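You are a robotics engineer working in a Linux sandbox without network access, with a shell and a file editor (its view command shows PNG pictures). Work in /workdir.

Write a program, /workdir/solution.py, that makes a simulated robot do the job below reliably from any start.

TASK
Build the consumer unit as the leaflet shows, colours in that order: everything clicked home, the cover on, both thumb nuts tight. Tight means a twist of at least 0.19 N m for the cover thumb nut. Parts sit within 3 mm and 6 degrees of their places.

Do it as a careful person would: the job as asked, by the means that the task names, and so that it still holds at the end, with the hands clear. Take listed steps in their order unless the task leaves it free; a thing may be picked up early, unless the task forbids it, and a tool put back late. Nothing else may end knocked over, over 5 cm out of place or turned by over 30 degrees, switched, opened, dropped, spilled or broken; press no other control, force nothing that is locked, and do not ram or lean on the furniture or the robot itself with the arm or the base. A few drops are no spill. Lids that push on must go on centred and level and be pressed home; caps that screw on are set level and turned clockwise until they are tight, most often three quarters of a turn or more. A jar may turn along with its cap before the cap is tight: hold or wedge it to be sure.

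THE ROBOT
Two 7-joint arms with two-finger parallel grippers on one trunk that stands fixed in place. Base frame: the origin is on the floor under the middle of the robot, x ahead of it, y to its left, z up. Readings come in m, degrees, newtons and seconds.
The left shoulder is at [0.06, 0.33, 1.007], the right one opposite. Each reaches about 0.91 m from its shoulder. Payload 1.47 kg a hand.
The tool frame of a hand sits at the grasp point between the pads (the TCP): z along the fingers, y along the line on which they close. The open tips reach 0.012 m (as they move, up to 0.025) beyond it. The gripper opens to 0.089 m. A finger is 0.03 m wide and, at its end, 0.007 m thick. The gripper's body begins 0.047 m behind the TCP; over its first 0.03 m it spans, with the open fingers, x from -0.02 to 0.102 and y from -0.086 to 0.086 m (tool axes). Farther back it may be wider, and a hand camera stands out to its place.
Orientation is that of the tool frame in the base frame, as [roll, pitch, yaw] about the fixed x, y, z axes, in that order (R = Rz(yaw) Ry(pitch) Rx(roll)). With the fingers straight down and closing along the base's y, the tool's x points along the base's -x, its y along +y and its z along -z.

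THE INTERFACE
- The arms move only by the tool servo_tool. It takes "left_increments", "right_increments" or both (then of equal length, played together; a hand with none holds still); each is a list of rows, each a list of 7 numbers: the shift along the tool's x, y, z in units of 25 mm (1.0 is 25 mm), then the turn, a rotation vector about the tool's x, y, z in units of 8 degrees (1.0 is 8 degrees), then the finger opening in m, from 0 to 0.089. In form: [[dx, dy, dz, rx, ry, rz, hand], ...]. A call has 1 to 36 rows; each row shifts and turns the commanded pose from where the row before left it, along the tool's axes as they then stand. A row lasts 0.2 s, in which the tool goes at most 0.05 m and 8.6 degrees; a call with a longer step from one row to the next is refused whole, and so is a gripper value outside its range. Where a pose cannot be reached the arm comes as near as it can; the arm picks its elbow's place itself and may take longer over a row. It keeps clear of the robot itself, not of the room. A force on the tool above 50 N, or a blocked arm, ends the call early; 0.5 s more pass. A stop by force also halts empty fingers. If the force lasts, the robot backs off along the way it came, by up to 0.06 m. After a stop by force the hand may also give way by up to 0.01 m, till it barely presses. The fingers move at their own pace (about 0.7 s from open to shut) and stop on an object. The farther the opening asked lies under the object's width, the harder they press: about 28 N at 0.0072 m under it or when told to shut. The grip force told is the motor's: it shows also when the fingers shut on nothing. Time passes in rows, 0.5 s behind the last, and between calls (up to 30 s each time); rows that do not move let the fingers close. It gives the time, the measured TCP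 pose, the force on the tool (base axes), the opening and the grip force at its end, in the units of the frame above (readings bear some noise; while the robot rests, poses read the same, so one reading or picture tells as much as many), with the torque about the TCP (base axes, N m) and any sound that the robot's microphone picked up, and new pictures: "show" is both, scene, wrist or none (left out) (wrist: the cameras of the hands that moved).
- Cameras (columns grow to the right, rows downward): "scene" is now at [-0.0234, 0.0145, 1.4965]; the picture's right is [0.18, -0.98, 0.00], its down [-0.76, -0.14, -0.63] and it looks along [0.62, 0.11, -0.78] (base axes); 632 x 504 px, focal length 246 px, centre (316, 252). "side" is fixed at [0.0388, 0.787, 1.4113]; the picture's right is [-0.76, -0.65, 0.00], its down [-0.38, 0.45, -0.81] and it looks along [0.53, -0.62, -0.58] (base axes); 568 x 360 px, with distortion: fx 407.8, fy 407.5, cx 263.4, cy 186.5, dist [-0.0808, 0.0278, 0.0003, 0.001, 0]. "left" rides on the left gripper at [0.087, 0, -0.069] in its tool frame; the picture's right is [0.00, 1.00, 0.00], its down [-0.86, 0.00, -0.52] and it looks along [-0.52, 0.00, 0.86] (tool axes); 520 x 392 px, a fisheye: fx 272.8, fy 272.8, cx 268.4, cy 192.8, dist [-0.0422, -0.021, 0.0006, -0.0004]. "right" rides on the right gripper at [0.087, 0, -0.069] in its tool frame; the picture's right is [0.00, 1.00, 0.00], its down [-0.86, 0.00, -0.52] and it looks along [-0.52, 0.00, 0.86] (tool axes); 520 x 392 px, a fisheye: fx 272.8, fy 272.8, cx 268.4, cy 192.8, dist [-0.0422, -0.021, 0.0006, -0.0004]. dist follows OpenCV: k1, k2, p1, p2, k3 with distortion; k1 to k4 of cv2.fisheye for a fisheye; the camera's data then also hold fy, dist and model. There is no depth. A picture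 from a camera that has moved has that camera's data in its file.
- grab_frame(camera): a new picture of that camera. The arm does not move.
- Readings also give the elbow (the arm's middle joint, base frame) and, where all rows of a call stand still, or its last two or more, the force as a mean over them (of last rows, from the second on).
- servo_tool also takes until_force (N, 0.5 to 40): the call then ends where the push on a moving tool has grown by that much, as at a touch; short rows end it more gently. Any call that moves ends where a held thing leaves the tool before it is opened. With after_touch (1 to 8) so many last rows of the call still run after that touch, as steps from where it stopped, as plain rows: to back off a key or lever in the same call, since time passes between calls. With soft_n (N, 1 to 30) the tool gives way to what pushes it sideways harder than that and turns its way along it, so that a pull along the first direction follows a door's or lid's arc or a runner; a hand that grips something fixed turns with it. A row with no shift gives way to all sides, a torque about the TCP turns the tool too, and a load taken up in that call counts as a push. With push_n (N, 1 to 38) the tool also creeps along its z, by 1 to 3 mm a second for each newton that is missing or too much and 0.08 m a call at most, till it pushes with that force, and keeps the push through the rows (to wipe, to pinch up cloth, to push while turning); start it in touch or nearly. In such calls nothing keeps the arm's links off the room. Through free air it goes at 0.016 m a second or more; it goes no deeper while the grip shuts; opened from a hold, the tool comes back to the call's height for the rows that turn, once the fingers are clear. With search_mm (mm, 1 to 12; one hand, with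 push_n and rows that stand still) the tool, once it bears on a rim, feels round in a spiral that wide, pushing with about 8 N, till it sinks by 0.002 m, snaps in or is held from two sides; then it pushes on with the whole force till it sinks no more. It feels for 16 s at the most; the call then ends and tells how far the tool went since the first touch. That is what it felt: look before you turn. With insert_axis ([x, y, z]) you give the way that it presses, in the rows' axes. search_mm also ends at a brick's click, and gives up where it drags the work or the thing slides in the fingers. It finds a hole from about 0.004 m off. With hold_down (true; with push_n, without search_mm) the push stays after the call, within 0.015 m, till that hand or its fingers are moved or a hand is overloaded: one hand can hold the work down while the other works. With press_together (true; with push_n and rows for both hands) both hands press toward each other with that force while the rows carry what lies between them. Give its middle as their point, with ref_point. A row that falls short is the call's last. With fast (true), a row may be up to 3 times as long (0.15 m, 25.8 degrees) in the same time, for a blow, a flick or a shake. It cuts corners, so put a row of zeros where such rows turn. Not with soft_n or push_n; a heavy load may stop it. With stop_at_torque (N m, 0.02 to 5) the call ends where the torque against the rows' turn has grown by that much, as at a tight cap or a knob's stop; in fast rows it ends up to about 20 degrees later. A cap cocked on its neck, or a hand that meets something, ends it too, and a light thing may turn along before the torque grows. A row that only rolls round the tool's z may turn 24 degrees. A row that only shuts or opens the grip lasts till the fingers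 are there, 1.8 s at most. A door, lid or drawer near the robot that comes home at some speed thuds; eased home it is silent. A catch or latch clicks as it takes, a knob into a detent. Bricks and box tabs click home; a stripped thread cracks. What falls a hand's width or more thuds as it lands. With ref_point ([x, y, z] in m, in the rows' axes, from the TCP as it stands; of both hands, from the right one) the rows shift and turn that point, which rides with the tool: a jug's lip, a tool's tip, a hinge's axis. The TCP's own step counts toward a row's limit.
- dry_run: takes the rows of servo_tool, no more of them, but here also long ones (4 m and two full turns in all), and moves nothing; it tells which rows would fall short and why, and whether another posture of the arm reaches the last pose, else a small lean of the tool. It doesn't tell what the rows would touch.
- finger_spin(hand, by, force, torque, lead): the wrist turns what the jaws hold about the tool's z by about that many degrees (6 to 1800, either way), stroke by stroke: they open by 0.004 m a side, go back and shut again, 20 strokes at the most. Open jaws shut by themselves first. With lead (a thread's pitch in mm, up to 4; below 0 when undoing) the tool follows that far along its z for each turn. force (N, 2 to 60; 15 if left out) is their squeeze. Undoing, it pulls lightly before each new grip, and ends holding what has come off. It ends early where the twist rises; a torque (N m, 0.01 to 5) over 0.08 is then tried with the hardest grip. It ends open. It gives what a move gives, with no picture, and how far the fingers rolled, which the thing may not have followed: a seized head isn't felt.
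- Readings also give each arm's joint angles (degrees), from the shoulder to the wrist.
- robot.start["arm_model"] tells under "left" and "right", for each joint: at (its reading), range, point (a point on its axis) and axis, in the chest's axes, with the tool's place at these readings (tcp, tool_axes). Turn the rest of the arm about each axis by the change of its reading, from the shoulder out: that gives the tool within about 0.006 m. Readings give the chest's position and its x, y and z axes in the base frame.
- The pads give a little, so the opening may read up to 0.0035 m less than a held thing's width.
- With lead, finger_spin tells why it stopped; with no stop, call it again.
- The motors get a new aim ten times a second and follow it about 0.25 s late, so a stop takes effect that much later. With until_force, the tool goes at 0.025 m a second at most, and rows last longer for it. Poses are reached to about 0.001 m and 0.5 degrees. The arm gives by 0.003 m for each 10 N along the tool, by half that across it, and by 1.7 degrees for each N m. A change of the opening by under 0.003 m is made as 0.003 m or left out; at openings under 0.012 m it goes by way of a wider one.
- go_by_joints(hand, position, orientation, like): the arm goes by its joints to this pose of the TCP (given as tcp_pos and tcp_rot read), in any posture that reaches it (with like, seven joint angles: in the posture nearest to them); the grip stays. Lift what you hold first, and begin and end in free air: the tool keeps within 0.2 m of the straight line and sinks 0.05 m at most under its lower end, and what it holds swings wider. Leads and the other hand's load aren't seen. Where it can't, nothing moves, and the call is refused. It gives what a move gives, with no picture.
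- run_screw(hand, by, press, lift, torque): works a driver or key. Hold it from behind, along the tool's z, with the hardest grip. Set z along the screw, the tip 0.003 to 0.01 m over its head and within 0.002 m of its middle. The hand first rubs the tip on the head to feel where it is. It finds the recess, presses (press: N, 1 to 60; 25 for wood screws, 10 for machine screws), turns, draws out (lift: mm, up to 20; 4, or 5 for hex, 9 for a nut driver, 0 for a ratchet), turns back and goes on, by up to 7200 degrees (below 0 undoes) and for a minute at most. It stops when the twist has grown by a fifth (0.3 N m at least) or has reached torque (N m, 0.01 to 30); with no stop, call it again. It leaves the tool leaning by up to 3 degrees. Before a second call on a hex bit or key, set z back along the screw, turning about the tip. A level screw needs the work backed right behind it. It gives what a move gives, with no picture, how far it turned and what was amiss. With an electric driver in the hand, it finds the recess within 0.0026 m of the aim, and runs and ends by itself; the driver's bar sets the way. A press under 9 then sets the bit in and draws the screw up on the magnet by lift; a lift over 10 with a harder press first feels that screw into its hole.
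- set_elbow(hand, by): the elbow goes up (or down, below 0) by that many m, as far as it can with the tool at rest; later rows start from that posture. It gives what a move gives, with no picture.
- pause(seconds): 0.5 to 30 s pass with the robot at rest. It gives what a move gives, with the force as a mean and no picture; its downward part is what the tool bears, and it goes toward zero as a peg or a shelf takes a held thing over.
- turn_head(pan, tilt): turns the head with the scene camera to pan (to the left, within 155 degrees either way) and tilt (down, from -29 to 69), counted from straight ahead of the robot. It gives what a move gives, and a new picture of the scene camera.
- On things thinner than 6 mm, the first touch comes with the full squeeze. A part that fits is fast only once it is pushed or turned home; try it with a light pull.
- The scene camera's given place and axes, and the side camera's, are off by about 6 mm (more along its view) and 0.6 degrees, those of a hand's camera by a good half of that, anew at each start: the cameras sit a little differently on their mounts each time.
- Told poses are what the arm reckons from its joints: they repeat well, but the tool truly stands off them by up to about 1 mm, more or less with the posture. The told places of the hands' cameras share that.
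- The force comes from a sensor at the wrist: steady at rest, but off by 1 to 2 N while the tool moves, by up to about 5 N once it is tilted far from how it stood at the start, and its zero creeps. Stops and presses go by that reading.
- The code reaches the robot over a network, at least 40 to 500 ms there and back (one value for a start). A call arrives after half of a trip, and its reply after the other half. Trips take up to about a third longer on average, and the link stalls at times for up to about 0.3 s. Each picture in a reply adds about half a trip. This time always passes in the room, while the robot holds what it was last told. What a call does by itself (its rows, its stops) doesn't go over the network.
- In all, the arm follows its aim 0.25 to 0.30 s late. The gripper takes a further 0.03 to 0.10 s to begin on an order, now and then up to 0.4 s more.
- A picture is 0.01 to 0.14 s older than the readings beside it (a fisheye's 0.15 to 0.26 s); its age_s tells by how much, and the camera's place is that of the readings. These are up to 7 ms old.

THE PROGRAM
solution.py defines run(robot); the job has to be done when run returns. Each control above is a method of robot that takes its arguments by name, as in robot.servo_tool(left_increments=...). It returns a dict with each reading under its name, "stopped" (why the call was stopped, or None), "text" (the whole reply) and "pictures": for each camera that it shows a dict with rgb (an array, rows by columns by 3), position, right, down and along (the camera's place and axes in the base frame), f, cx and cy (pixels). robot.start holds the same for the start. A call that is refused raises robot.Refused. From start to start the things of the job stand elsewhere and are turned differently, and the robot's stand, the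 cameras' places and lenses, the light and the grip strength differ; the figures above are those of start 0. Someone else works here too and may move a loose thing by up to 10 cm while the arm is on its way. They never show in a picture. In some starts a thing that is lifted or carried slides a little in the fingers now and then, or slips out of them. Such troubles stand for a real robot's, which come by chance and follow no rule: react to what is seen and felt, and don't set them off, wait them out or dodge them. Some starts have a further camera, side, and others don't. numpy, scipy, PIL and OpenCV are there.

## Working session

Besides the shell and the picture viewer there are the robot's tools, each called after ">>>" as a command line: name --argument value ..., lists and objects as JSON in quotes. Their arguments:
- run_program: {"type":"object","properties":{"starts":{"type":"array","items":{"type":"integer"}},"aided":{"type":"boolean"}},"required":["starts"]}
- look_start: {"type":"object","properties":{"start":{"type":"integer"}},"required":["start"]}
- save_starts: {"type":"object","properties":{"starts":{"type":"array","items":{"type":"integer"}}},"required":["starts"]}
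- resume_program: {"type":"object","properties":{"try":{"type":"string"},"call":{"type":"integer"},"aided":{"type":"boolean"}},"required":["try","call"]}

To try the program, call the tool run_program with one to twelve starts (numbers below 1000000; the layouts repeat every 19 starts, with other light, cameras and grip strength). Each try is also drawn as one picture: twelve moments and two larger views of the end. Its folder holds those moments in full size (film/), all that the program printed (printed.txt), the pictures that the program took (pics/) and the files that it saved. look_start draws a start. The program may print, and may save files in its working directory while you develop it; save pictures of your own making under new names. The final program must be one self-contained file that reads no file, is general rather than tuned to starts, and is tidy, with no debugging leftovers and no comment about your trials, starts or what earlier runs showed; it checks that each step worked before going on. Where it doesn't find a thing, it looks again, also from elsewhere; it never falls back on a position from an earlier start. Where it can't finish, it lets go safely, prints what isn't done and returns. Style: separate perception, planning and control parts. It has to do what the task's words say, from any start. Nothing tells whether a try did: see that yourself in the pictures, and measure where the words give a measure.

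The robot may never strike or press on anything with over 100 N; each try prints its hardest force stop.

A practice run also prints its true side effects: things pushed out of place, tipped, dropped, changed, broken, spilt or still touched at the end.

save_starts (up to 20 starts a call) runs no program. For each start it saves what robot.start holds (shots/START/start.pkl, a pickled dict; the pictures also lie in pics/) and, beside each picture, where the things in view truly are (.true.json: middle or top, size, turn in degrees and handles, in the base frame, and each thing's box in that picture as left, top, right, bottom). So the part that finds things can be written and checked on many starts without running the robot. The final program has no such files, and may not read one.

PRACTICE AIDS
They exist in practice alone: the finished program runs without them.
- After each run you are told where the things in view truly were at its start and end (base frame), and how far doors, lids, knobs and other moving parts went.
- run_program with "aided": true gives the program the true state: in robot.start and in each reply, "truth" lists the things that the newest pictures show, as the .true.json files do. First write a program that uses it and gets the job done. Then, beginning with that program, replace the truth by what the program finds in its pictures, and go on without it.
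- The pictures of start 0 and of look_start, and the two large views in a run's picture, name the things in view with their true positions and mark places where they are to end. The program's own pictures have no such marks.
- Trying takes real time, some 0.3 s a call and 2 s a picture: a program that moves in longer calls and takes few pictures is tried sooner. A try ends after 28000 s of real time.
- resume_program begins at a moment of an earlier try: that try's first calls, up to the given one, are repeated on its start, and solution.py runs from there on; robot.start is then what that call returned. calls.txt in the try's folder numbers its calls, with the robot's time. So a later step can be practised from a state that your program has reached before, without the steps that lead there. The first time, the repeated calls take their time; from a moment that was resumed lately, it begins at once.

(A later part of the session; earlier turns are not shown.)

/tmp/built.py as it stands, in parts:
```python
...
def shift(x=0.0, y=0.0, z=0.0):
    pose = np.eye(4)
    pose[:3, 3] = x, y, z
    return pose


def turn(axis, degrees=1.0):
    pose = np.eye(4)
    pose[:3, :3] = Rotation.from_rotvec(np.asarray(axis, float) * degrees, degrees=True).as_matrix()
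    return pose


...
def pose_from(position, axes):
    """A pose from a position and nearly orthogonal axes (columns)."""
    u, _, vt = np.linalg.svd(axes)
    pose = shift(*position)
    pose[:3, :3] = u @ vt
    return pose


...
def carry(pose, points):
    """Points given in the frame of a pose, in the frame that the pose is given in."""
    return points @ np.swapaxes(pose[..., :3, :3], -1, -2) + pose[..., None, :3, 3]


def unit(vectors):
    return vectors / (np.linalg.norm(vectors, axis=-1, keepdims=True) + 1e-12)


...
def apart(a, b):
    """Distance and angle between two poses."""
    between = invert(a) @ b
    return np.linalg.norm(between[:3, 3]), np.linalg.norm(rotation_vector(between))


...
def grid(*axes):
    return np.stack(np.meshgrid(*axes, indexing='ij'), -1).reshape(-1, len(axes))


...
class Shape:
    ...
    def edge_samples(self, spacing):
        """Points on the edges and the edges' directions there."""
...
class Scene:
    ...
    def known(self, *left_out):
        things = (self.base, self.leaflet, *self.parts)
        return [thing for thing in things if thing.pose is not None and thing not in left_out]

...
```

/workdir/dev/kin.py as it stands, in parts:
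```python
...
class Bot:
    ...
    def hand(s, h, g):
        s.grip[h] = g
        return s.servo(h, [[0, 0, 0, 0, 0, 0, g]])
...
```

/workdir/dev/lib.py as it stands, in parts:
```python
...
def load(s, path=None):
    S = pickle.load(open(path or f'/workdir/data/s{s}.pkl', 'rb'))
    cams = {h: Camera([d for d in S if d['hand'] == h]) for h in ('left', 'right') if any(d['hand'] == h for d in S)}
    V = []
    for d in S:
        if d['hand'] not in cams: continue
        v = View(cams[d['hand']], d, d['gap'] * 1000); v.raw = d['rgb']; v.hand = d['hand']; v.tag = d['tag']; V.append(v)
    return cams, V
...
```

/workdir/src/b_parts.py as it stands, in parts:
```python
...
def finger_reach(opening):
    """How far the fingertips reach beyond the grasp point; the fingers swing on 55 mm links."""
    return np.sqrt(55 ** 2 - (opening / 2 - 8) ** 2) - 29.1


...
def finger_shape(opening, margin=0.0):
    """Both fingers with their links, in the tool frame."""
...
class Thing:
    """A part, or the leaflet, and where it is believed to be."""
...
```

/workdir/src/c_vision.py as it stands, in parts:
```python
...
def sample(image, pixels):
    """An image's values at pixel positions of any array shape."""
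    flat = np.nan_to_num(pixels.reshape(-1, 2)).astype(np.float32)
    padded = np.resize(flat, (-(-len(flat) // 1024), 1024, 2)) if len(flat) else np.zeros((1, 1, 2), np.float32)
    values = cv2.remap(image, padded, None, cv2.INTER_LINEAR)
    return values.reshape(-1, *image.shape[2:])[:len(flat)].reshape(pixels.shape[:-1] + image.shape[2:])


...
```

```bash
cd /workdir && cat > dev/e10.py <<'EOF'
def run(robot):
    b = Bot(robot)
    print(list(robot.start.keys()))
    r = robot.dry_run(left_increments=[[-4, 0, 0, 0, 0, 0, 0.05], [0, 2, 2, 0, 0, 5, 0.05]])
    print(list(r.keys()), r['stopped'], repr(r['text']))
    r = robot.dry_run(left_increments=[[-4, 0, 0, 0, 0, 0, 0.05], [-25, 0, 0, 0, 0, 0, 0.05], [20, 0, 0, 0, 0, 0, 0.05]])
    print(r['stopped'], repr(r['text']))
    r = robot.dry_run(left_increments=[[0, 0, 0, 0, 0, 10, 0.05], [0, 0, 0, 0, 0, 10, 0.05]])
    print(r['stopped'], repr(r['text']))
    r = robot.dry_run(left_increments=[[0, 0, 0, 0, 0, -20, 0.05], [0, 0, 0, 0, 0, -12, 0.05]])
    print(r['stopped'], repr(r['text']))
    r = robot.dry_run(left_increments=[[0, -10, 0, 0, 0, 0, 0.05]])
    print(r['stopped'], repr(r['text']))
    r = robot.servo_tool(left_increments=[[0, 1, 0, 0, 0, 0, 0.05]], show='wrist')
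    print(list(r.keys()), repr(r['text']), {k: v for k, v in r['pictures']['left'].items() if k != 'rgb'})
    r = robot.servo_tool(left_increments=[[0, 0, 0, 0, 0, 3, 0.05]] * 5)
    print(r['stopped'], repr(r['text']))
EOF
cat dev/base.py dev/kin.py dev/e10.py > solution.py; python - <<'EOF'
import pickle,glob
for f in sorted(glob.glob('shots/*/start.pkl')):
    d=pickle.load(open(f,'rb')); print(f, d['chest position'], d['arm_model']['left']['point'][0], d['left_tcp_pos'], d['right_tcp_pos'], d['left_tcp_rot'][2], d['left_joint angles'][6], d['right_joint angles'][6])
EOF
```

```text
shots/0/start.pkl [0.0001, 0.0001, 1.007] [0.06, 0.33, 0.0] [0.3745, 0.1148, 1.0988] [0.4171, -0.2007, 1.0496] -179.8 -140.9 -138.5
shots/1/start.pkl [-0.0001, -0.0001, 1.0071] [0.06, 0.33, 0.0] [0.4548, 0.0841, 1.0282] [0.4175, -0.2696, 1.0277] 179.9 -148.3 -134.2
shots/10/start.pkl [0.0001, 0.0002, 1.007] [0.06, 0.33, 0.0] [0.3796, 0.0986, 1.0828] [0.4274, -0.3202, 1.0235] -180.0 -143.5 153.7
shots/11/start.pkl [-0.0002, 0.0001, 1.007] [0.06, 0.33, 0.0] [0.379, 0.0988, 1.0767] [0.364, -0.2867, 1.0988] -180.0 -143.5 -138.2
shots/12/start.pkl [-0.0001, -0.0, 1.0071] [0.06, 0.33, 0.0] [0.3835, 0.0794, 1.1066] [0.3626, -0.2872, 1.1145] 180.0 -140.7 -138.0
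shots/13/start.pkl [0.0001, -0.0, 1.0069] [0.06, 0.33, 0.0] [0.4091, 0.218, 1.0637] [0.4277, -0.1769, 1.0338] -179.9 -156.2 -139.6
shots/14/start.pkl [0.0001, -0.0001, 1.0069] [0.06, 0.33, 0.0] [0.4178, 0.1989, 1.0727] [0.453, -0.0957, 1.0282] -180.0 -144.3 -149.4
shots/15/start.pkl [0.0002, 0.0002, 1.0069] [0.06, 0.33, 0.0] [0.4476, 0.1171, 1.0415] [0.4262, -0.1812, 1.0816] 180.0 -151.4 -139.7
shots/16/start.pkl [0.0, -0.0, 1.007] [0.06, 0.33, 0.0] [0.4284, 0.1764, 1.0552] [0.4379, -0.1504, 1.0182] 180.0 -153.7 -141.3
shots/17/start.pkl [0.0, 0.0001, 1.0073] [0.06, 0.33, 0.0] [0.3646, 0.1426, 1.0888] [0.4086, -0.2172, 1.064] 179.9 -138.6 -138.9
shots/18/start.pkl [0.0001, 0.0, 1.007] [0.06, 0.33, 0.0] [0.4587, 0.3642, 1.07] [0.3767, -0.1049, 1.0645] -180.0 159.0 -141.7
shots/2/start.pkl [-0.0, 0.0001, 1.007] [0.06, 0.33, 0.0] [0.4197, 0.1952, 1.0644] [0.4361, -0.1558, 1.0313] -180.0 -154.9 -140.9
shots/3/start.pkl [0.0001, 0.0, 1.0071] [0.06, 0.33, 0.0] [0.4335, 0.1626, 1.0712] [0.437, -0.1531, 1.0495] -180.0 -152.9 -139.7
shots/4/start.pkl [-0.0, -0.0, 1.0071] [0.06, 0.33, 0.0] [0.3871, 0.0581, 1.0659] [0.3842, -0.2584, 1.1041] 180.0 -140.8 -139.4
shots/5/start.pkl [0.0002, 0.0001, 1.007] [0.06, 0.33, 0.0] [0.4273, 0.1785, 1.0737] [0.4184, -0.1978, 1.0377] -179.9 -153.8 -138.8
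shots/6/start.pkl [-0.0002, -0.0001, 1.007] [0.06, 0.33, 0.0] [0.4164, 0.2018, 1.0292] [0.4438, -0.1278, 1.0308] 179.9 -136.2 -149.0
shots/7/start.pkl [-0.0002, 0.0002, 1.007] [0.06, 0.33, 0.0] [0.3866, 0.0644, 1.1088] [0.3912, -0.2467, 1.0693] -180.0 -141.2 -138.8
shots/8/start.pkl [0.0002, -0.0, 1.0069] [0.06, 0.33, 0.0] [0.3742, 0.1152, 1.1082] [0.4163, -0.202, 1.0414] -180.0 -141.2 -138.2
shots/9/start.pkl [-0.0, 0.0001, 1.0069] [0.06, 0.33, 0.0] [0.432, 0.1657, 1.0456] [0.4295, -0.1725, 1.0608] -180.0 -153.0 -139.4
```

>>> run_program --starts '[0]'

```text
start 0: the program ran to its end; ended at 4 s after 7 calls; force stops 0; side effects: none; picture: runs/014_start0/film.png
truly, at the start (base frame, m): consumer unit cover middle [0.676, 0.468, 0.761], turned -16.0 degrees; main switch module middle [0.856, -0.231, 0.758], turned 140.0 degrees; surge module middle [0.746, -0.321, 0.749], turned -78.0 degrees; earth leakage module middle [0.598, -0.272, 0.758], turned -102.0 degrees; purple breaker middle [0.654, -0.14, 0.778], turned -91.0 degrees; purple breaker middle [0.598, -0.038, 0.778], turned -103.0 degrees; blue breaker middle [0.769, -0.136, 0.778], turned -99.0 degrees; yellow breaker middle [0.705, -0.194, 0.778], turned -99.0 degrees; green breaker middle [0.585, -0.102, 0.778], turned -95.0 degrees; green breaker middle [0.535, -0.146, 0.778], turned -89.0 degrees; neutral bar middle [0.558, 0.076, 0.747], turned -169.0 degrees; earth bar middle [0.524, 0.243, 0.747], turned -156.0 degrees; cable grommet middle [0.51, -0.212, 0.751], turned -174.0 degrees; cable grommet middle [0.502, 0.157, 0.751], turned 69.0 degrees; blanking plate middle [0.649, -0.352, 0.75], turned 117.0 degrees; cover thumb nut middle [0.458, 0.388, 0.747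], turned 21.0 degrees
truly, at the end (base frame, m): consumer unit cover middle [0.676, 0.468, 0.761], turned -16.0 degrees; main switch module middle [0.856, -0.231, 0.758], turned 140.0 degrees; surge module middle [0.746, -0.321, 0.749], turned -78.0 degrees; earth leakage module middle [0.598, -0.272, 0.758], turned -102.0 degrees; purple breaker middle [0.654, -0.14, 0.778], turned -91.0 degrees; purple breaker middle [0.598, -0.038, 0.778], turned -103.0 degrees; blue breaker middle [0.769, -0.136, 0.778], turned -99.0 degrees; yellow breaker middle [0.705, -0.194, 0.778], turned -99.0 degrees; green breaker middle [0.585, -0.102, 0.778], turned -95.0 degrees; green breaker middle [0.535, -0.146, 0.778], turned -89.0 degrees; neutral bar middle [0.558, 0.076, 0.747], turned -169.0 degrees; earth bar middle [0.524, 0.243, 0.747], turned -156.0 degrees; cable grommet middle [0.51, -0.212, 0.751], turned -174.0 degrees; cable grommet middle [0.502, 0.157, 0.751], turned 69.0 degrees; blanking plate middle [0.649, -0.352, 0.75], turned 117.0 degrees; cover thumb nut middle [0.458, 0.388, 0.747], turned 21.0 degrees
t_tcp_rot', 'left_ft_force', 'left_torque', 'left_finger_gap', 'left_finger_force', 'left_joint angles', 'left_elbow', 'right_tcp_pos', 'right_tcp_rot', 'right_ft_force', 'right_torque', 'right_finger_gap', 'right_finger_force', 'right_joint angles', 'right_elbow', "left joints allow a turn about the tool's z of", 'chest position', 'chest axes', 'head pan, tilt', 'pictures'] "clock: 1.1\nleft_tcp_pos: [0.3738, 0.1398, 1.098]\nleft_tcp_rot: [-179.9, 0.0, -179.8]\nleft_ft_force: [0.1, -0.1, -0.2]\nleft_torque: [0.02, 0.01, 0.0]\nleft_finger_gap: 0.05\nleft_finger_force: 0.0\nleft_joint angles: [50.8, -22.3, -15.5, 116.5, -5.8, 85.1, -142.9]\nleft_elbow: [0.03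, 0.389, 1.297]\nright_tcp_pos: [0.4171, -0.2009, 1.0495]\nright_tcp_rot: [-180.0, 0.0, 179.9]\nright_ft_force: [-0.1, 0.3, -0.2]\nright_torque: [-0.05, -0.02, 0.01]\nright_finger_gap: 0.0889\nright_finger_force: 0.0\nright_joint angles: [80.7, -31.8, -47.5, 121.7, -23.2, 81.8, -138.5]\nright_elbow: [0.078, -0.459, 1.2751]\nleft joints allow a turn about the tool's z of: [100.0, -360.0]\nchest position: [0.0001, 0.0001, 1.007]\nchest axes: [[1.0, 0.0, 0.0], [0.0, 1.0, 0.0], [0.0, 0.0, 1.0]]\nhead pan, tilt: [10.5, 50.8]" {'position': array([0.2874, 0.1396, 1.1672]), 'right': array([-0.0035,  1.    , -0.0021]), 'down': array([0.8559, 0.0041, 0.5171]), 'along': array([ 5.171e-01,  1.000e-04, -8.559e-01]), 'f': 272.8, 'cx': 268.4, 'cy': 192.8, 'fy': 272.8, 'dist': array([-0.0422, -0.021 ,  0.0006, -0.0004]), 'model': 'fisheye', 'age_s': 0.215}
None "clock: 3.5\nleft_tcp_pos: [0.3744, 0.1391, 1.0979]\nleft_tcp_rot: [-179.9, -0.1, 78.7]\nleft_ft_force: [0.2, 0.1, -0.1]\nleft_torque: [-0.01, 0.02, 0.01]\nleft_finger_gap: 0.05\nleft_finger_force: 0.1\nleft_joint angles: [173.1, -96.4, -23.0, 105.0, -71.4, 156.0, -175.3]\nleft_elbow: [0.3571, 0.3451, 1.0221]\nleft hand out of reach, approached as far as the arm can: row 5 (row 5: joint 1, 7 at its end (1 is at the shoulder); short by 0.0 m and 19.0 degrees)\nright_tcp_pos: [0.4173, -0.2007, 1.0496]\nright_tcp_rot: [-180.0, 0.0, 179.9]\nright_ft_force: [0.3, -0.2, -0.3]\nright_torque: [0.03, 0.06, 0.02]\nright_finger_gap: 0.0889\nright_finger_force: 0.0\nright_joint angles: [80.8, -31.8, -47.5, 121.6, -23.1, 81.8, -138.5]\nright_elbow: [0.078, -0.459, 1.2751]\nleft joints allow a turn about the tool's z of: [0.0, -360.0]\nchest position: [0.0001, 0.0001, 1.007]\nchest axes: [[1.0, -0.0001, 0.0], [0.0001, 1.0, 0.0], [0.0, 0.0, 1.0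]]\nhead pan, tilt: [10.5, 50.8]"
```

```bash
cd /workdir && cut -c1-900 runs/014_start0/printed.txt | head -6; echo; cut -c1-200 runs/009_start0/printed.txt | head -60
```

```text
['stopped', 'text', 'clock', 'left_tcp_pos', 'left_tcp_rot', 'left_ft_force', 'left_torque', 'left_finger_gap', 'left_finger_force', 'left_joint angles', 'left_elbow', 'right_tcp_pos', 'right_tcp_rot', 'right_ft_force', 'right_torque', 'right_finger_gap', 'right_finger_force', 'right_joint angles', 'right_elbow', 'chest position', 'chest axes', 'head pan, tilt', 'pictures', 'arm_model']
['stopped', 'text', 'every row is in reach', 'pictures'] None 'every row is in reach'
None 'left hand would fall short: row 2, 3 (row 2: the arm is stretched; short by 0.447 m and 0.0 degrees; another posture of the arm reaches the last pose)'
None 'left hand would fall short: row 2 (row 2: joint 1, 7 at its end (1 is at the shoulder); short by 0.003 m and 58.0 degrees; another posture of the arm reaches the last pose)'
None 'every row is in reach'
None 'left hand would fall short: row 1 (row 1: the arm would meet the other arm; short by 0.011 m and 0.0 degrees; no clear posture reaches the last pose from here; it does with the tool turned by [-15.0, 0.0, 0.0] degrees about the base axes)'

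(4, 0) start [ 4.1 -0.4 11.5] end [4.2 0.1 7.1] [-0.1  0.4  0.2] []
(3, 0) start [ 2.7 -0.6 11.3] end [ 2.8 -0.4  7. ] [-0.1  0.3  0.3] []
(2, 0) start [ 2.9 -0.8 10.9] end [1.9 0.2 7.1] [0.1 0.3 0.2] []
(1, 0) start [ 0.8 -0.4 10.5] end [0.6 0.2 6.1] [-0.5 -0.1  0.1] []
(-4, 0) start [-4.   0.  11.2] end [-4.3  0.1  7.4] [-0.3  0.3  0.1] []
(-3, 0) start [-1.9  0.5 11.6] end [-3.3  0.3  7.3] [-0.1  0.1  0.1] []
(-2, 0) start [-1.1  0.3 11.4] end [-1.5  0.7  6.6] [0.7 0.5 0.1] []
(-1, 0) start [-0.8  0.6 10.7] end [-0.4  0.3  6. ] [-0.2 -0.1  0. ] []
(0, 3) start [-0.   3.7 11. ] end [-0.3  3.8  7.5] [-0.2  0.3  0.2] []
(0, 2) start [ 0.1  1.6 11.2] end [0.2 2.  7. ] [0.  0.5 0.3] []
(0, 1) start [-0.   0.7 11.4] end [0.2 1.  6.3] [-0.1  0.5 -0.1] []
(0, -2) start [ 0.6 -1.9 10.9] end [ 0.3 -1.1  5.8] [-0.5  0.9  0.2] []
(0, -1) start [ 0.4  0.  11.9] end [ 0.1 -0.9  4.9] [-0.5  1.2 -0.6] []
(0, 0) start [-0.  -0.2 11.4] end [-0.2  0.   1.3] [-0.3  0.5  0.6] []
push6 [0.2 0.2 1.2] t 81.0 [0.6255, 0.1653, 0.7763] [179.8, -0.1, 179.8] F [-3.4, 1.3, 7.8] T [0.02, 0.18, 0.0] gap 0.0269 26.7  []
push10 [0.2 0.2 1.1] t 82.8 [0.6255, 0.1653, 0.7762] [-179.8, -0.1, 179.8] F [-4.5, 2.2, 9.6] T [0.03, 0.23, 0.0] gap 0.0269 26.7  []
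push15 [-0.1 -0.3  0.1] t 84.7 [0.625, 0.1656, 0.7752] [180.0, -0.1, 179.8] F [-7.6, 3.4, 13.9] T [0.14, 0.3, -0.03] gap 0.0269 27.5  ['heard: snap']
push20 [-0.1 -0.3  0.1] t 86.5 [0.625, 0.1656, 0.7752] [180.0, -0.1, 179.8] F [-10.1, 4.1, 20.5] T [0.17, 0.41, -0.03] gap 0.0269 27.2  []
push30 [-0.  -0.2  0.1] t 88.3 [0.6251, 0.1655, 0.7752] [179.9, -0.1, 179.7] F [-15.0, 5.9, 29.1] T [0.21, 0.53, -0.06] gap 0.0269 27.2  []
open t 90.2 [0.6251, 0.1656, 0.7751] [179.9, -0.2, 179.7] F [0.6, 0.4, -0.1] T [-0.06, 0.09, 0.0] gap 0.0395 0.0  []
grip t 100.9 [0.5962, -0.0441, 0.8144] [-179.9, -0.1, 77.3] F [0.2, 0.7, 1.1] T [-0.08, 0.01, 0.02] gap 0.0451 24.4  []
(6, 0) start [ 6.3 -0.  15.3] end [6.4 0.4 8.5] [-0.4  0.4  0.1] []
(4, 0) start [ 4.1  0.3 16.2] end [4.4 0.4 8.2] [-0.4  0.6  0.1] []
(3, 0) start [ 3.3 -0.5 16.2] end [ 3.4 -0.1  8.3] [-0.4  0.8 -0.1] []
(2, 0) start [ 1.8  0.5 15.8] end [ 1.3 -0.   7.4] [-1.   0.4  0.2] []
(1, 0) start [ 1.3 -0.1 16.6] end [ 1.5 -0.5  9.6] [-0.1  0.6 -0.7] []
(-4, 0) start [-3.7  0.3 16.2] end [-4.5 -0.   8.3] [-0.6  0.9 -0.1] []
(-3, 0) start [-3.1 -0.2 16.5] end [-2.9  0.4  8.4] [-0.2  0.8  0. ] []
(-2, 0) start [-2.2 -0.5 15.1] end [-2.2  0.3  8.3] [-0.4  0.5 -0.2] []
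(-1, 0) start [-1.   0.2 15.7] end [-0.6 -0.  10. ] [-0.2  0.8 -0.8] []
(0, 4) start [-0.3  4.  15. ] end [0.3 4.1 8.4] [-0.4  0.3  0. ] []
(0, 3) start [ 0.2  2.7 15. ] end [0.4 3.1 8.4] [-0.4  0.4  0.3] []
(0, 2) start [ 0.4  1.4 16.3] end [ 0.3  0.1 10.4] [-0.5 -2.5  0.8] []
(0, 1) start [ 0.1  0.6 14.5] end [ 0.2  0.4 11. ] [-0.  -1.4 -0.7] []
(0, -4) start [-0.3 -3.1 16.1] end [-0.  -3.3  8.3] [-0.2  0.2  0.1] []
(0, -3) start [-0.4 -3.1 16.5] end [-0.3 -2.6  8.4] [-0.2  0.3 -0.3] []
(0, -2) start [ 1.  -1.7 15.8] end [ 0.5 -0.9 11.6] [-0.1  1.2 -1. ] []
(0, -1) start [-0.  -1.  16.4] end [ 0.3 -0.3  9.9] [ 0.   0.7 -0.1] []
(0, 0) start [-0.8 -0.1 15. ] end [-0.7 -0.1  9.7] [-0.1  0.3 -0.4] []
push6 [ 0.6 -0.3  8.8] t 202.8 [0.683, 0.146, 0.8378] [-179.9, 0.4, 89.7] F [-1.4, 0.4, 4.3] T [-0.01, 0.19, 0.04] gap 0.0451 24.3  []
push10 [ 0.2 -0.1  6.4] t 204.6 [0.6832, 0.1464, 0.8354] [-180.0, 0.2, 89.7] F [-4.0, 1.8, 8.8] T [0.08, 0.27, 0.02] gap 0.0451 24.3  []
push15 [ 0.7 -0.   3.6] t 206.5 [0.6833, 0.1459, 0.8326] [-180.0, 0.2, 89.7] F [-6.9, 1.7, 14.2] T [0.14, 0.41, 0.04] gap 0.0451 24.0  []
push20 [ 0.6 -0.  -0.9] t 208.3 [0.6833, 0.146, 0.8281] [-180.0, 0.2, 89.8] F [-11.6, 3.7, 19.8] T [0.17, 0.51, 0.02] gap 0.0451 24.4  ['heard: snap']
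push25 [ 0.5 -0.  -0.9] t 210.1 [0.6833, 0.1461, 0.8281] [-180.0, 0.3, 89.8] F [-12.1, 3.3, 21.8] T [0.13, 0.26, 0.13] gap 0.0451 24.7  []
push30 [ 0.5  0.1 -0.9] t 211.9 [0.6834, 0.1461, 0.8281] [-180.0, 0.2, 89.8] F [-17.5, 4.5, 28.8] T [0.24, 0.3, 0.1] gap 0.0451 24.6  []
open t 214.0 [0.6832, 0.1461, 0.828] [-180.0, 0.3, 89.8] F [0.1, 0.3, -0.3] T [-0.05, 0.02, 0.01] gap 0.0605 0.0  []
[{'name': 'purple breaker', 'centre': [0.654, -0.14, 0.778], 'size': [0.018, 0.082, 0.077], 'yaw': -91.0, 'tilt': 0, 'foot_top_z': [0.74, 0.817]}, {'name': 'purple breaker', 'centre': [0.683, 0.152, 0
```

```bash
cd /workdir && cat > src/f_planning.py <<'EOF'


# ======================================================================================================
# Planning: what the arms reach and what is in their way
# ======================================================================================================

SHOULDERS = {'left': np.array([60.0, 330.0, 1007.0]), 'right': np.array([60.0, -330.0, 1007.0])}
FLANGE_BEHIND, WRIST_OFFSET, ARM_LENGTH, WRIST_RADIUS = 246.8, 76.0, 649.0, 50.0
WIDEST_OPENING, BACK_OF_TABLE, HOVER = 89.0, 980.0, 70.0
GRIPPER_BODY = (box((-22, 104), 20, (-100, -47), BLACK), box((-22, 37), 50, (-77, -47), BLACK),
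                box(38, 50, (-150, -77), BLACK))


class Posture:
    """How an arm stands, elbow up, with its tool at some poses."""

    def __init__(self, side, tools):
        self.fingers = tools[..., :3, 2]
        self.flange = tools[..., :3, 3] - FLANGE_BEHIND * self.fingers
        away = (self.flange - SHOULDERS[side]) * [1, 1, 0]
        self.outward = unit(away - (away * self.fingers).sum(-1, keepdims=True) * self.fingers)
        self.sideways = np.cross(self.outward, self.fingers)
        self.wrist = self.flange - WRIST_OFFSET * self.outward
        self.span = self.wrist - SHOULDERS[side]
        camera = tools[..., :3, 0]
        self.roll = np.degrees(np.arctan2((camera * self.sideways).sum(-1), (camera * self.outward).sum(-1)))

    def cost(self):
        """How awkward each pose is; infinite if it, or a hover above it, is out of reach."""
        stretch = np.maximum(np.linalg.norm(self.span, axis=-1), np.linalg.norm(self.span + HOVER * Z, axis=-1))
        cost = (np.maximum(stretch - ARM_LENGTH + 45, 0) / 30) ** 2 + (np.maximum(np.abs(self.roll) - 100, 0) / 40) ** 2
        possible = (stretch < ARM_LENGTH - 6) & (self.span[..., 0] > 180) & (np.abs(self.roll) < 150)
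        return np.where(possible, cost, np.inf)

    def wrist_points(self):
        return np.stack([self.wrist, self.flange, self.flange + 80 * self.fingers], -2)


def glide(side, start, end):
    """Tool poses on a straight line, turning the way that keeps the last joint off its stops."""
    ends = Posture(side, np.array([start, end]))
    count = 2 + int(max(apart(start, end)[0] / 25, abs(ends.roll[1] - ends.roll[0]) / 7, apart(start, end)[1] / 7))
    shares = np.linspace(0, 1, count)[:, None]
    poses = start + shares[..., None] * (end - start)
    poses[:, :3, 2] = unit(poses[:, :3, 2])
    posture, roll = Posture(side, poses), np.radians(ends.roll[0] + shares * (ends.roll[1] - ends.roll[0]))
    poses[:, :3, 0] = np.cos(roll) * posture.outward + np.sin(roll) * posture.sideways
    poses[:, :3, 1] = np.cross(poses[:, :3, 2], poses[:, :3, 0])
    return poses


def skin(solids, spacing, facing=lambda normal: True):
    """Points spread over those faces of some solids whose normals are wanted."""
    points = []
    for solid in solids:
        lower, upper, half = solid.lower, solid.upper, len(solid.lower) // 2
        quads = [*zip(lower, np.roll(lower, -1, 0), np.roll(upper, -1, 0), upper), lower[::half // 2], upper[::half // 2]]
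        for (a, b, c, d), normal in zip(quads, solid.normals):
            if facing(normal):
                u, v = grid(*(np.linspace(0, 1, 2 + int(np.linalg.norm(e - a) / spacing)) for e in (b, d))).T[..., None]
                points.append((1 - v) * (a + u * (b - a)) + v * (d + u * (c - d)))
    return np.unique(np.vstack(points).round(3), axis=0)


@lru_cache(maxsize=None)
def hand_points(opening):
    """Points on the fingers, and points on the rest of the gripper, in the tool frame."""
    def leading(normal):
        return abs(normal[1]) < 0.9 and normal[2] > -0.5
    solids = finger_shape(opening).solids
    return skin(solids[0:2] + solids[4:6], 3.5, leading), skin([*solids[2:4], *solids[6:8], *GRIPPER_BODY], 9, leading)


class Relief:
    """The heights of some things as seen from above, and of the walls round the table if it is given."""
    CORNER, SIZE = np.array([100.0, -900.0]), np.array([1100.0, 1800.0])

    def __init__(self, things, table=None):
        self.slabs, self.maps = [], {}
        for solid, pose in ((solid, thing.pose) for thing in things for solid in thing.kind.shape.solids):
            lower, upper = carry(pose, solid.lower), carry(pose, solid.upper)
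            shares = np.linspace(0, 1, 2 + int(np.linalg.norm(upper[0] - lower[0]) / 50) ** 2)
            rings = [lower + share * (upper - lower) for share in shares]
            self.slabs += [np.vstack(pair) for pair in zip(rings, rings[1:])]
        if table is not None:
            self.slabs += [box(*ranges, (0, 1500), TABLE).corners for ranges in
                           (((BACK_OF_TABLE, 1200), 900), ((100, 1200), (-900, table[:, 1].min() - 40)))]
        self.slabs.sort(key=lambda slab: slab[:, 2].max())

    def heights(self, points, margin):
        """The greatest height within a margin round each point; zero where there is nothing."""
        cell = max(0.5, margin / 6)
        if margin not in self.maps:
            image = np.zeros((self.SIZE / cell).astype(int)[::-1], np.float32)
            for slab in self.slabs:
                hull = cv2.convexHull(((slab[:, :2] - self.CORNER) / cell * 16 - 8).astype(np.int32))
                cv2.fillConvexPoly(image, hull, slab[:, 2].max(), shift=4)
                cv2.polylines(image, [hull], True, slab[:, 2].max(), max(1, round(2 * margin / cell) - 1), shift=4)
            self.maps[margin] = image
        image = self.maps[margin]
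        columns, rows = (((points[..., i] - self.CORNER[i]) / cell).astype(int) for i in (0, 1))
        return image[rows.clip(0, len(image) - 1), columns.clip(0, image.shape[1] - 1)]

    def headroom(self, points, margin):
        """For each set of points, how far it could sink before it comes within a margin of anything."""
        return (points[..., 2] - self.heights(points, margin)).min(-1)

    def hand_cost(self, tools, openings):
        """How nearly the gripper at each pose meets something; infinite if it does."""
        fingers = np.vstack([hand_points(opening)[0] for opening in openings])
        cost = np.where(self.headroom(carry(tools, hand_points(max(openings))[1]), 6) > 4, 0, np.inf)
        for margin, above, penalty in ((1.0, 0.8, np.inf), (2.5, 1.5, 0.6), (4.5, 1.5, 0.3)):
            open_ones = np.flatnonzero(np.isfinite(cost))
            cost[open_ones[self.headroom(carry(tools[open_ones], fingers), margin) < above]] += penalty
        return cost


def find_route(side, start, end, relief, level, load):
    """Tool poses that lead up, across and down, as low as is safe for the hand and the points of its load."""
    def lifted(across):
        points, wrist = carry(across, load), Posture(side, across).wrist_points()
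        lack = np.max([16 - relief.headroom(points, 12), 16 + level - points[..., 2].min(1),
                       WRIST_RADIUS + 5 - relief.headroom(wrist, WRIST_RADIUS)], 0)
        height = np.max(across[:, 2, 3] + lack, where=lack > 0, initial=0)
        across[:, 2, 3] = np.maximum(across[:, 2, 3], height)
        return across

    def effort(across):
        stretch = np.linalg.norm(Posture(side, across).span, axis=1).max()
        steps = np.diff([start[:3, 3], *across[:, :3, 3], end[:3, 3]], axis=0)
        return np.linalg.norm(steps * [1, 1, 2], axis=1).sum() + 50 * max(stretch - ARM_LENGTH + 5, 0)

    direct = glide(side, start, end)
    middle = direct[len(direct) // 2]
    detours = [np.vstack([glide(side, start, via), glide(side, via, end)[1:]])
               for via in (shift(x - middle[0, 3]) @ middle for x in (650, 550, 450) if x < middle[0, 3])]
    across = min(map(lifted, [direct, *detours]), key=effort)
    return [*across[:1], *across, *across[-1:], end]
EOF
cat > src/g_grasps.py <<'EOF'


# ======================================================================================================
# Planning: grasps, and the steps that bring a part to its place
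# ======================================================================================================

PAD_HALF_WIDTH, PAD_LENGTH = 15.0, 30.0
APPROACH_ANGLES = [quarter + angle for quarter in range(0, 360, 90) for angle in (0, 10, 20, 30, 45, 60, 70, 80)]
YAWS = np.arange(0, 360, 15)
STEP_COST, STEEPEST_LEAN, STEEPEST_FINAL_LEAN, NUT_STROKE = 3.0, 61.0, 31.0, 90.0


@dataclass(eq=False)
class Grasp:
    tool: np.ndarray    # the tool's pose in the part's frame
    width: float
    final: bool
    cost: float

    @property
    def opening(self):
        return min(self.width + 11, WIDEST_OPENING)


@dataclass(eq=False)
class Step:
    """One hand takes a part, which it regards as lying at one pose, and puts it at another."""
    side: str
    part: Thing
    grasp: Grasp
    source: np.ndarray
    target: np.ndarray
    final: bool
    cost: float     # of this step and those that are to follow


@lru_cache(maxsize=None)
def grasps_of(kind):
    """The ways in which the pads can cover enough of a kind's holds."""
    grasps = []
    for hold in kind.holds:
        low, high, across = np.array(hold.low, float), np.array(hold.high, float), np.eye(3)[hold.axis]
        middle, width = (low + high) / 2, float(across @ (high - low))
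        face = grid(*([0] if i == hold.axis else np.arange(low[i] + 0.5, high[i]) - middle[i] for i in range(3)))
        for angle in APPROACH_ANGLES:
            along = turn(across, angle)[:3, :3] @ np.roll(across, 1)
            aside = np.cross(across, along)
            deep, wide = face @ along, face @ aside
            depths = np.linspace(deep.max() + 6 * bool(angle % 90), deep.min(), 9)
            for depth, offset in itertools.product(depths, np.linspace(-1, 1, 7) * max(wide.max(), 12.6)):
                covered = (np.abs(wide - offset) < PAD_HALF_WIDTH - 1.5) & (deep < depth - 1) & (deep > depth - PAD_LENGTH)
                if covered.sum() > 20:
                    cost = (hold.cost + 80 / covered.sum() + 0.04 * np.linalg.norm(face[covered].mean(0))
                            + 0.01 * abs(offset))
                    position = middle + offset * aside + (depth - finger_reach(width)) * along
                    grasps += [Grasp(pose_from(position, np.c_[sign * aside, sign * across, along]), width, hold.final, cost)
                               for sign in (1, -1)]
    return grasps


def lean_of(tools):
    return np.degrees(np.arccos(np.clip(-tools[..., 2, 2], -1, 1)))


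def handling_costs(kind, pose, level):
    """For each grasp of a lone part at a pose: the cost of taking it by that grasp, and of setting it down."""
    grasps = grasps_of(kind)
    tools, widths = pose @ np.array([grasp.tool for grasp in grasps]), np.array([grasp.width for grasp in grasps])
    usable = (lean_of(tools) < STEEPEST_LEAN) & (np.abs(tools[:, 2, 1]) < 0.35)
    cost, gap, own = np.full(len(grasps), np.inf), np.zeros(len(grasps)), Relief([Thing(kind, pose)])
    for width in np.unique(widths[usable]):
        some = np.flatnonzero(usable & (widths == width))
        fingers = np.vstack([hand_points(opening)[0] for opening in (width + 4, grasps[some[0]].opening)])
        fingers, body = carry(tools[some], fingers), carry(tools[some], hand_points(grasps[some[0]].opening)[1])
        clear = (own.headroom(fingers, 1.0) > 0.8) & (own.headroom(body, 2.5) > 3) & (body[..., 2].min(1) > level + 10)
        cost[some], gap[some] = np.where(clear, 0, np.inf), fingers[..., 2].min(1) - level
    cost += 0.5 * (lean_of(tools) / 30) ** 2
    return np.where(gap > 1.2, cost, np.inf), np.where(gap > -3.5, cost + 0.25 * np.maximum(1.2 - gap, 0), np.inf)


@lru_cache(maxsize=None)
def resting_costs(kind, rest):
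    return handling_costs(kind, shift(600, 0, 100) @ kind.rests[rest], 100)


def alike(kind, pose):
    """The poses in which a part looks the same as at this one."""
    return np.array([pose @ turn(Z, yaw) for yaw in (range(0, 360, kind.symmetry) if kind.symmetry else YAWS)])


class Planner:
    """Finds the cheapest chain of steps for one part: straight to its place, or by way of free spots on the table.

    The poses that the part may take are the rows of two cost tables, one for taking it and one for setting it
    down; their columns are the grasps, once for each hand.
    """

    def __init__(self, scene, part, banned=(), ignored=()):
        self.scene, self.part, self.kind, self.banned = scene, part, part.kind, banned
        self.relief = Relief(scene.known(part, *ignored), scene.table)
        self.grasps = grasps_of(self.kind)
        self.tools = np.array([grasp.tool for grasp in self.grasps])
        self.grasp_costs = np.array([grasp.cost for grasp in self.grasps])

    def arm_costs(self, poses, costs):
        """Adds to the costs of the grasps those of the arms' postures, for each pose, hand and grasp."""
        table = np.full((len(poses), len(SHOULDERS), len(costs)), np.inf, np.float32)
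        usable = np.flatnonzero(np.isfinite(costs))
        for index, side in enumerate(SHOULDERS):
            posture = Posture(side, poses[:, None] @ self.tools[usable])
            wrist = posture.wrist_points()
            room = np.minimum(self.relief.headroom(wrist, WRIST_RADIUS), wrist[..., 2].min(-1) - self.scene.level - 10)
            table[:, index, usable] = np.where(room > WRIST_RADIUS, costs[usable] + posture.cost(), np.inf)
        return table

    def crowding(self, pose, row):
        """The cost of what stands near the gripper, for each grasp that is still possible in a row of a table."""
        cost, possible = np.zeros(len(self.grasps), np.float32), np.isfinite(row).any(0)
        for width, opening in {(grasp.width, grasp.opening) for grasp in self.grasps}:
            some = np.flatnonzero(possible & [grasp.width == width for grasp in self.grasps])
            cost[some] = self.relief.hand_cost(pose @ self.tools[some], (width, opening))
        tools = pose @ self.tools
        for tool in self.banned:
            cost[np.linalg.norm((tools - tool)[:, :3] * [40, 40, 40, 1], axis=(1, 2)) < 12] = np.inf
        return cost

    def exact_costs(self, poses, costs):
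        table = self.arm_costs(poses, costs)
        return table + np.array([self.crowding(pose, row) for pose, row in zip(poses, table)])[:, None]

    def goal_costs(self, goals):
        lean = lean_of(goals[0] @ self.tools)
        final = np.array([grasp.final for grasp in self.grasps]) & (lean < STEEPEST_FINAL_LEAN)
        table = self.exact_costs(goals, np.where(final, resting_costs(self.kind, 0)[0] + lean / 15, np.inf))
        if self.kind is NUT:
            swing = round(NUT_STROKE / 2 / YAWS[1])
            table = np.max([np.roll(table, step, 0) for step in range(-swing, swing + 1)], 0)
        return table

    def free_spots(self):
        """Resting poses on free parts of the table, each with its rest and a cost for how cramped it is."""
        scene, step = self.scene, 5
        xs, ys = np.arange(WORK_AREA[0, 0], 800, step), np.arange(*WORK_AREA[:, 1], step)
        spots = grid(xs, ys)
        on_table = np.zeros((len(xs), len(ys)), np.uint8)
        cv2.fillConvexPoly(on_table, ((scene.table - WORK_AREA[0]) / step)[:, ::-1].astype(np.int32), 1)
        free = on_table * (self.relief.heights(spots, 4.5) == 0).reshape(on_table.shape)
        room = cv2.distanceTransform(np.pad(free, ((1, 0), (1, 1))), cv2.DIST_L2, 5)[1:, 1:-1] * step
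        blocks = (spots // (50 if self.kind is COVER else 90)) @ [1, 100]
        chosen = [members[room.flat[members].argmax()] for members in (np.flatnonzero(blocks == b) for b in set(blocks))]
        found = []
        for rest, spot in itertools.product({0, self.part.rest}, (c for c in chosen if room.flat[c] > 30)):
            poses = np.array([shift(*spots[spot], scene.level) @ turn(Z, yaw) @ self.kind.rests[rest] for yaw in YAWS])
            outline = carry(poses, self.kind.shape.edge_samples(10)[0])[..., :2]
            gaps = sample(room, ((outline - WORK_AREA[0]) / step)[..., ::-1]).min(1)
            found += [(pose, rest, spot, 25 / gap) for pose, gap in zip(poses, gaps) if gap > 18]
        return found

    def step_to(self, goal):
        """The first step towards a goal (any free spot some way off, if there is none), or None."""
        sources = alike(self.kind, self.part.pose)
        take = self.exact_costs(sources, handling_costs(self.kind, self.part.pose, self.scene.level)[0] + self.grasp_costs)
        goals = alike(self.kind, goal) if goal is not None else np.zeros((0, 4, 4))
        put = self.goal_costs(goals) if goal is not None else take[:0]
        direct = take.min(0) + put.min(0, initial=np.inf)
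        if not np.isfinite(take).any():
            return None
        if direct.min() < 2 * STEP_COST:
            return self.make_step(direct, sources, take, goals, put, True)
        return self.step_by_spots(sources, take, goals, put)

    def step_by_spots(self, sources, first_take, goals, last_put):
        spots = self.free_spots()
        if not spots:
            return None
        poses, rests, places, cramp = map(np.array, zip(*spots))
        take, put = np.full((2, len(poses), *first_take.shape[1:]), np.inf, np.float32)
        for rest in set(rests):
            taking, putting = resting_costs(self.kind, rest)
            arms = self.arm_costs(poses[rests == rest], np.where(np.isfinite(putting), 0, np.inf))
            take[rests == rest], put[rests == rest] = arms + taking + self.grasp_costs, arms + putting
        put += cramp[:, None, None]
        far = np.linalg.norm(poses[:, :2, 3] - self.part.pose[:2, 3], axis=1) > 120
        finish = last_put.min(0, initial=np.inf)
        unchecked = set(range(len(poses)))
        while True:
            onward, remaining = [finish], np.where(far & (len(goals) == 0), 0, np.inf)
            for _ in range(3):
                leaving = (take + onward[-1]).min((1, 2)) + STEP_COST
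                if not self.kind.symmetry:
                    leaving = np.array([leaving[places == place].min() for place in places])
                remaining = np.minimum(remaining, leaving).astype(np.float32)
                onward.append(np.minimum(finish, (put + remaining[:, None, None]).min(0)))
            total, used = first_take.min(0) + onward[-1], set()
            column = np.unravel_index(total.argmin(), total.shape)
            while np.isfinite(total.min()) and onward[-1][column] < finish[column] and len(used) < 6:
                row = (put[(slice(None), *column)] + remaining).argmin()
                rows = np.flatnonzero(places == places[row]) if not self.kind.symmetry else [row]
                leaving = take[rows].min(0) + onward[-1]
                column, used = np.unravel_index(leaving.argmin(), leaving.shape), used | set(rows)
                if not remaining[row] or len(used) == len(rows) == 0:
                    break
            if not used & unchecked:
                break
            for row in used & unchecked:
                crowding = self.crowding(poses[row], put[row])
                take[row], put[row] = take[row] + crowding, put[row] + crowding
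            unchecked -= used
        if not np.isfinite(total.min()):
            return None
        if (first_take.min(0) + finish).min() <= total.min():
            return self.make_step(total, sources, first_take, goals, last_put, True)
        return self.make_step(total, sources, first_take, poses, put + remaining[:, None, None], False)

    def make_step(self, total, sources, take, targets, put, final):
        side, grasp = np.unravel_index(total.argmin(), total.shape)
        return Step(list(SHOULDERS)[side], self.part, self.grasps[grasp], sources[take[:, side, grasp].argmin()],
                    targets[put[:, side, grasp].argmin()], final, total.min())
EOF
```

```text
(no output)
```

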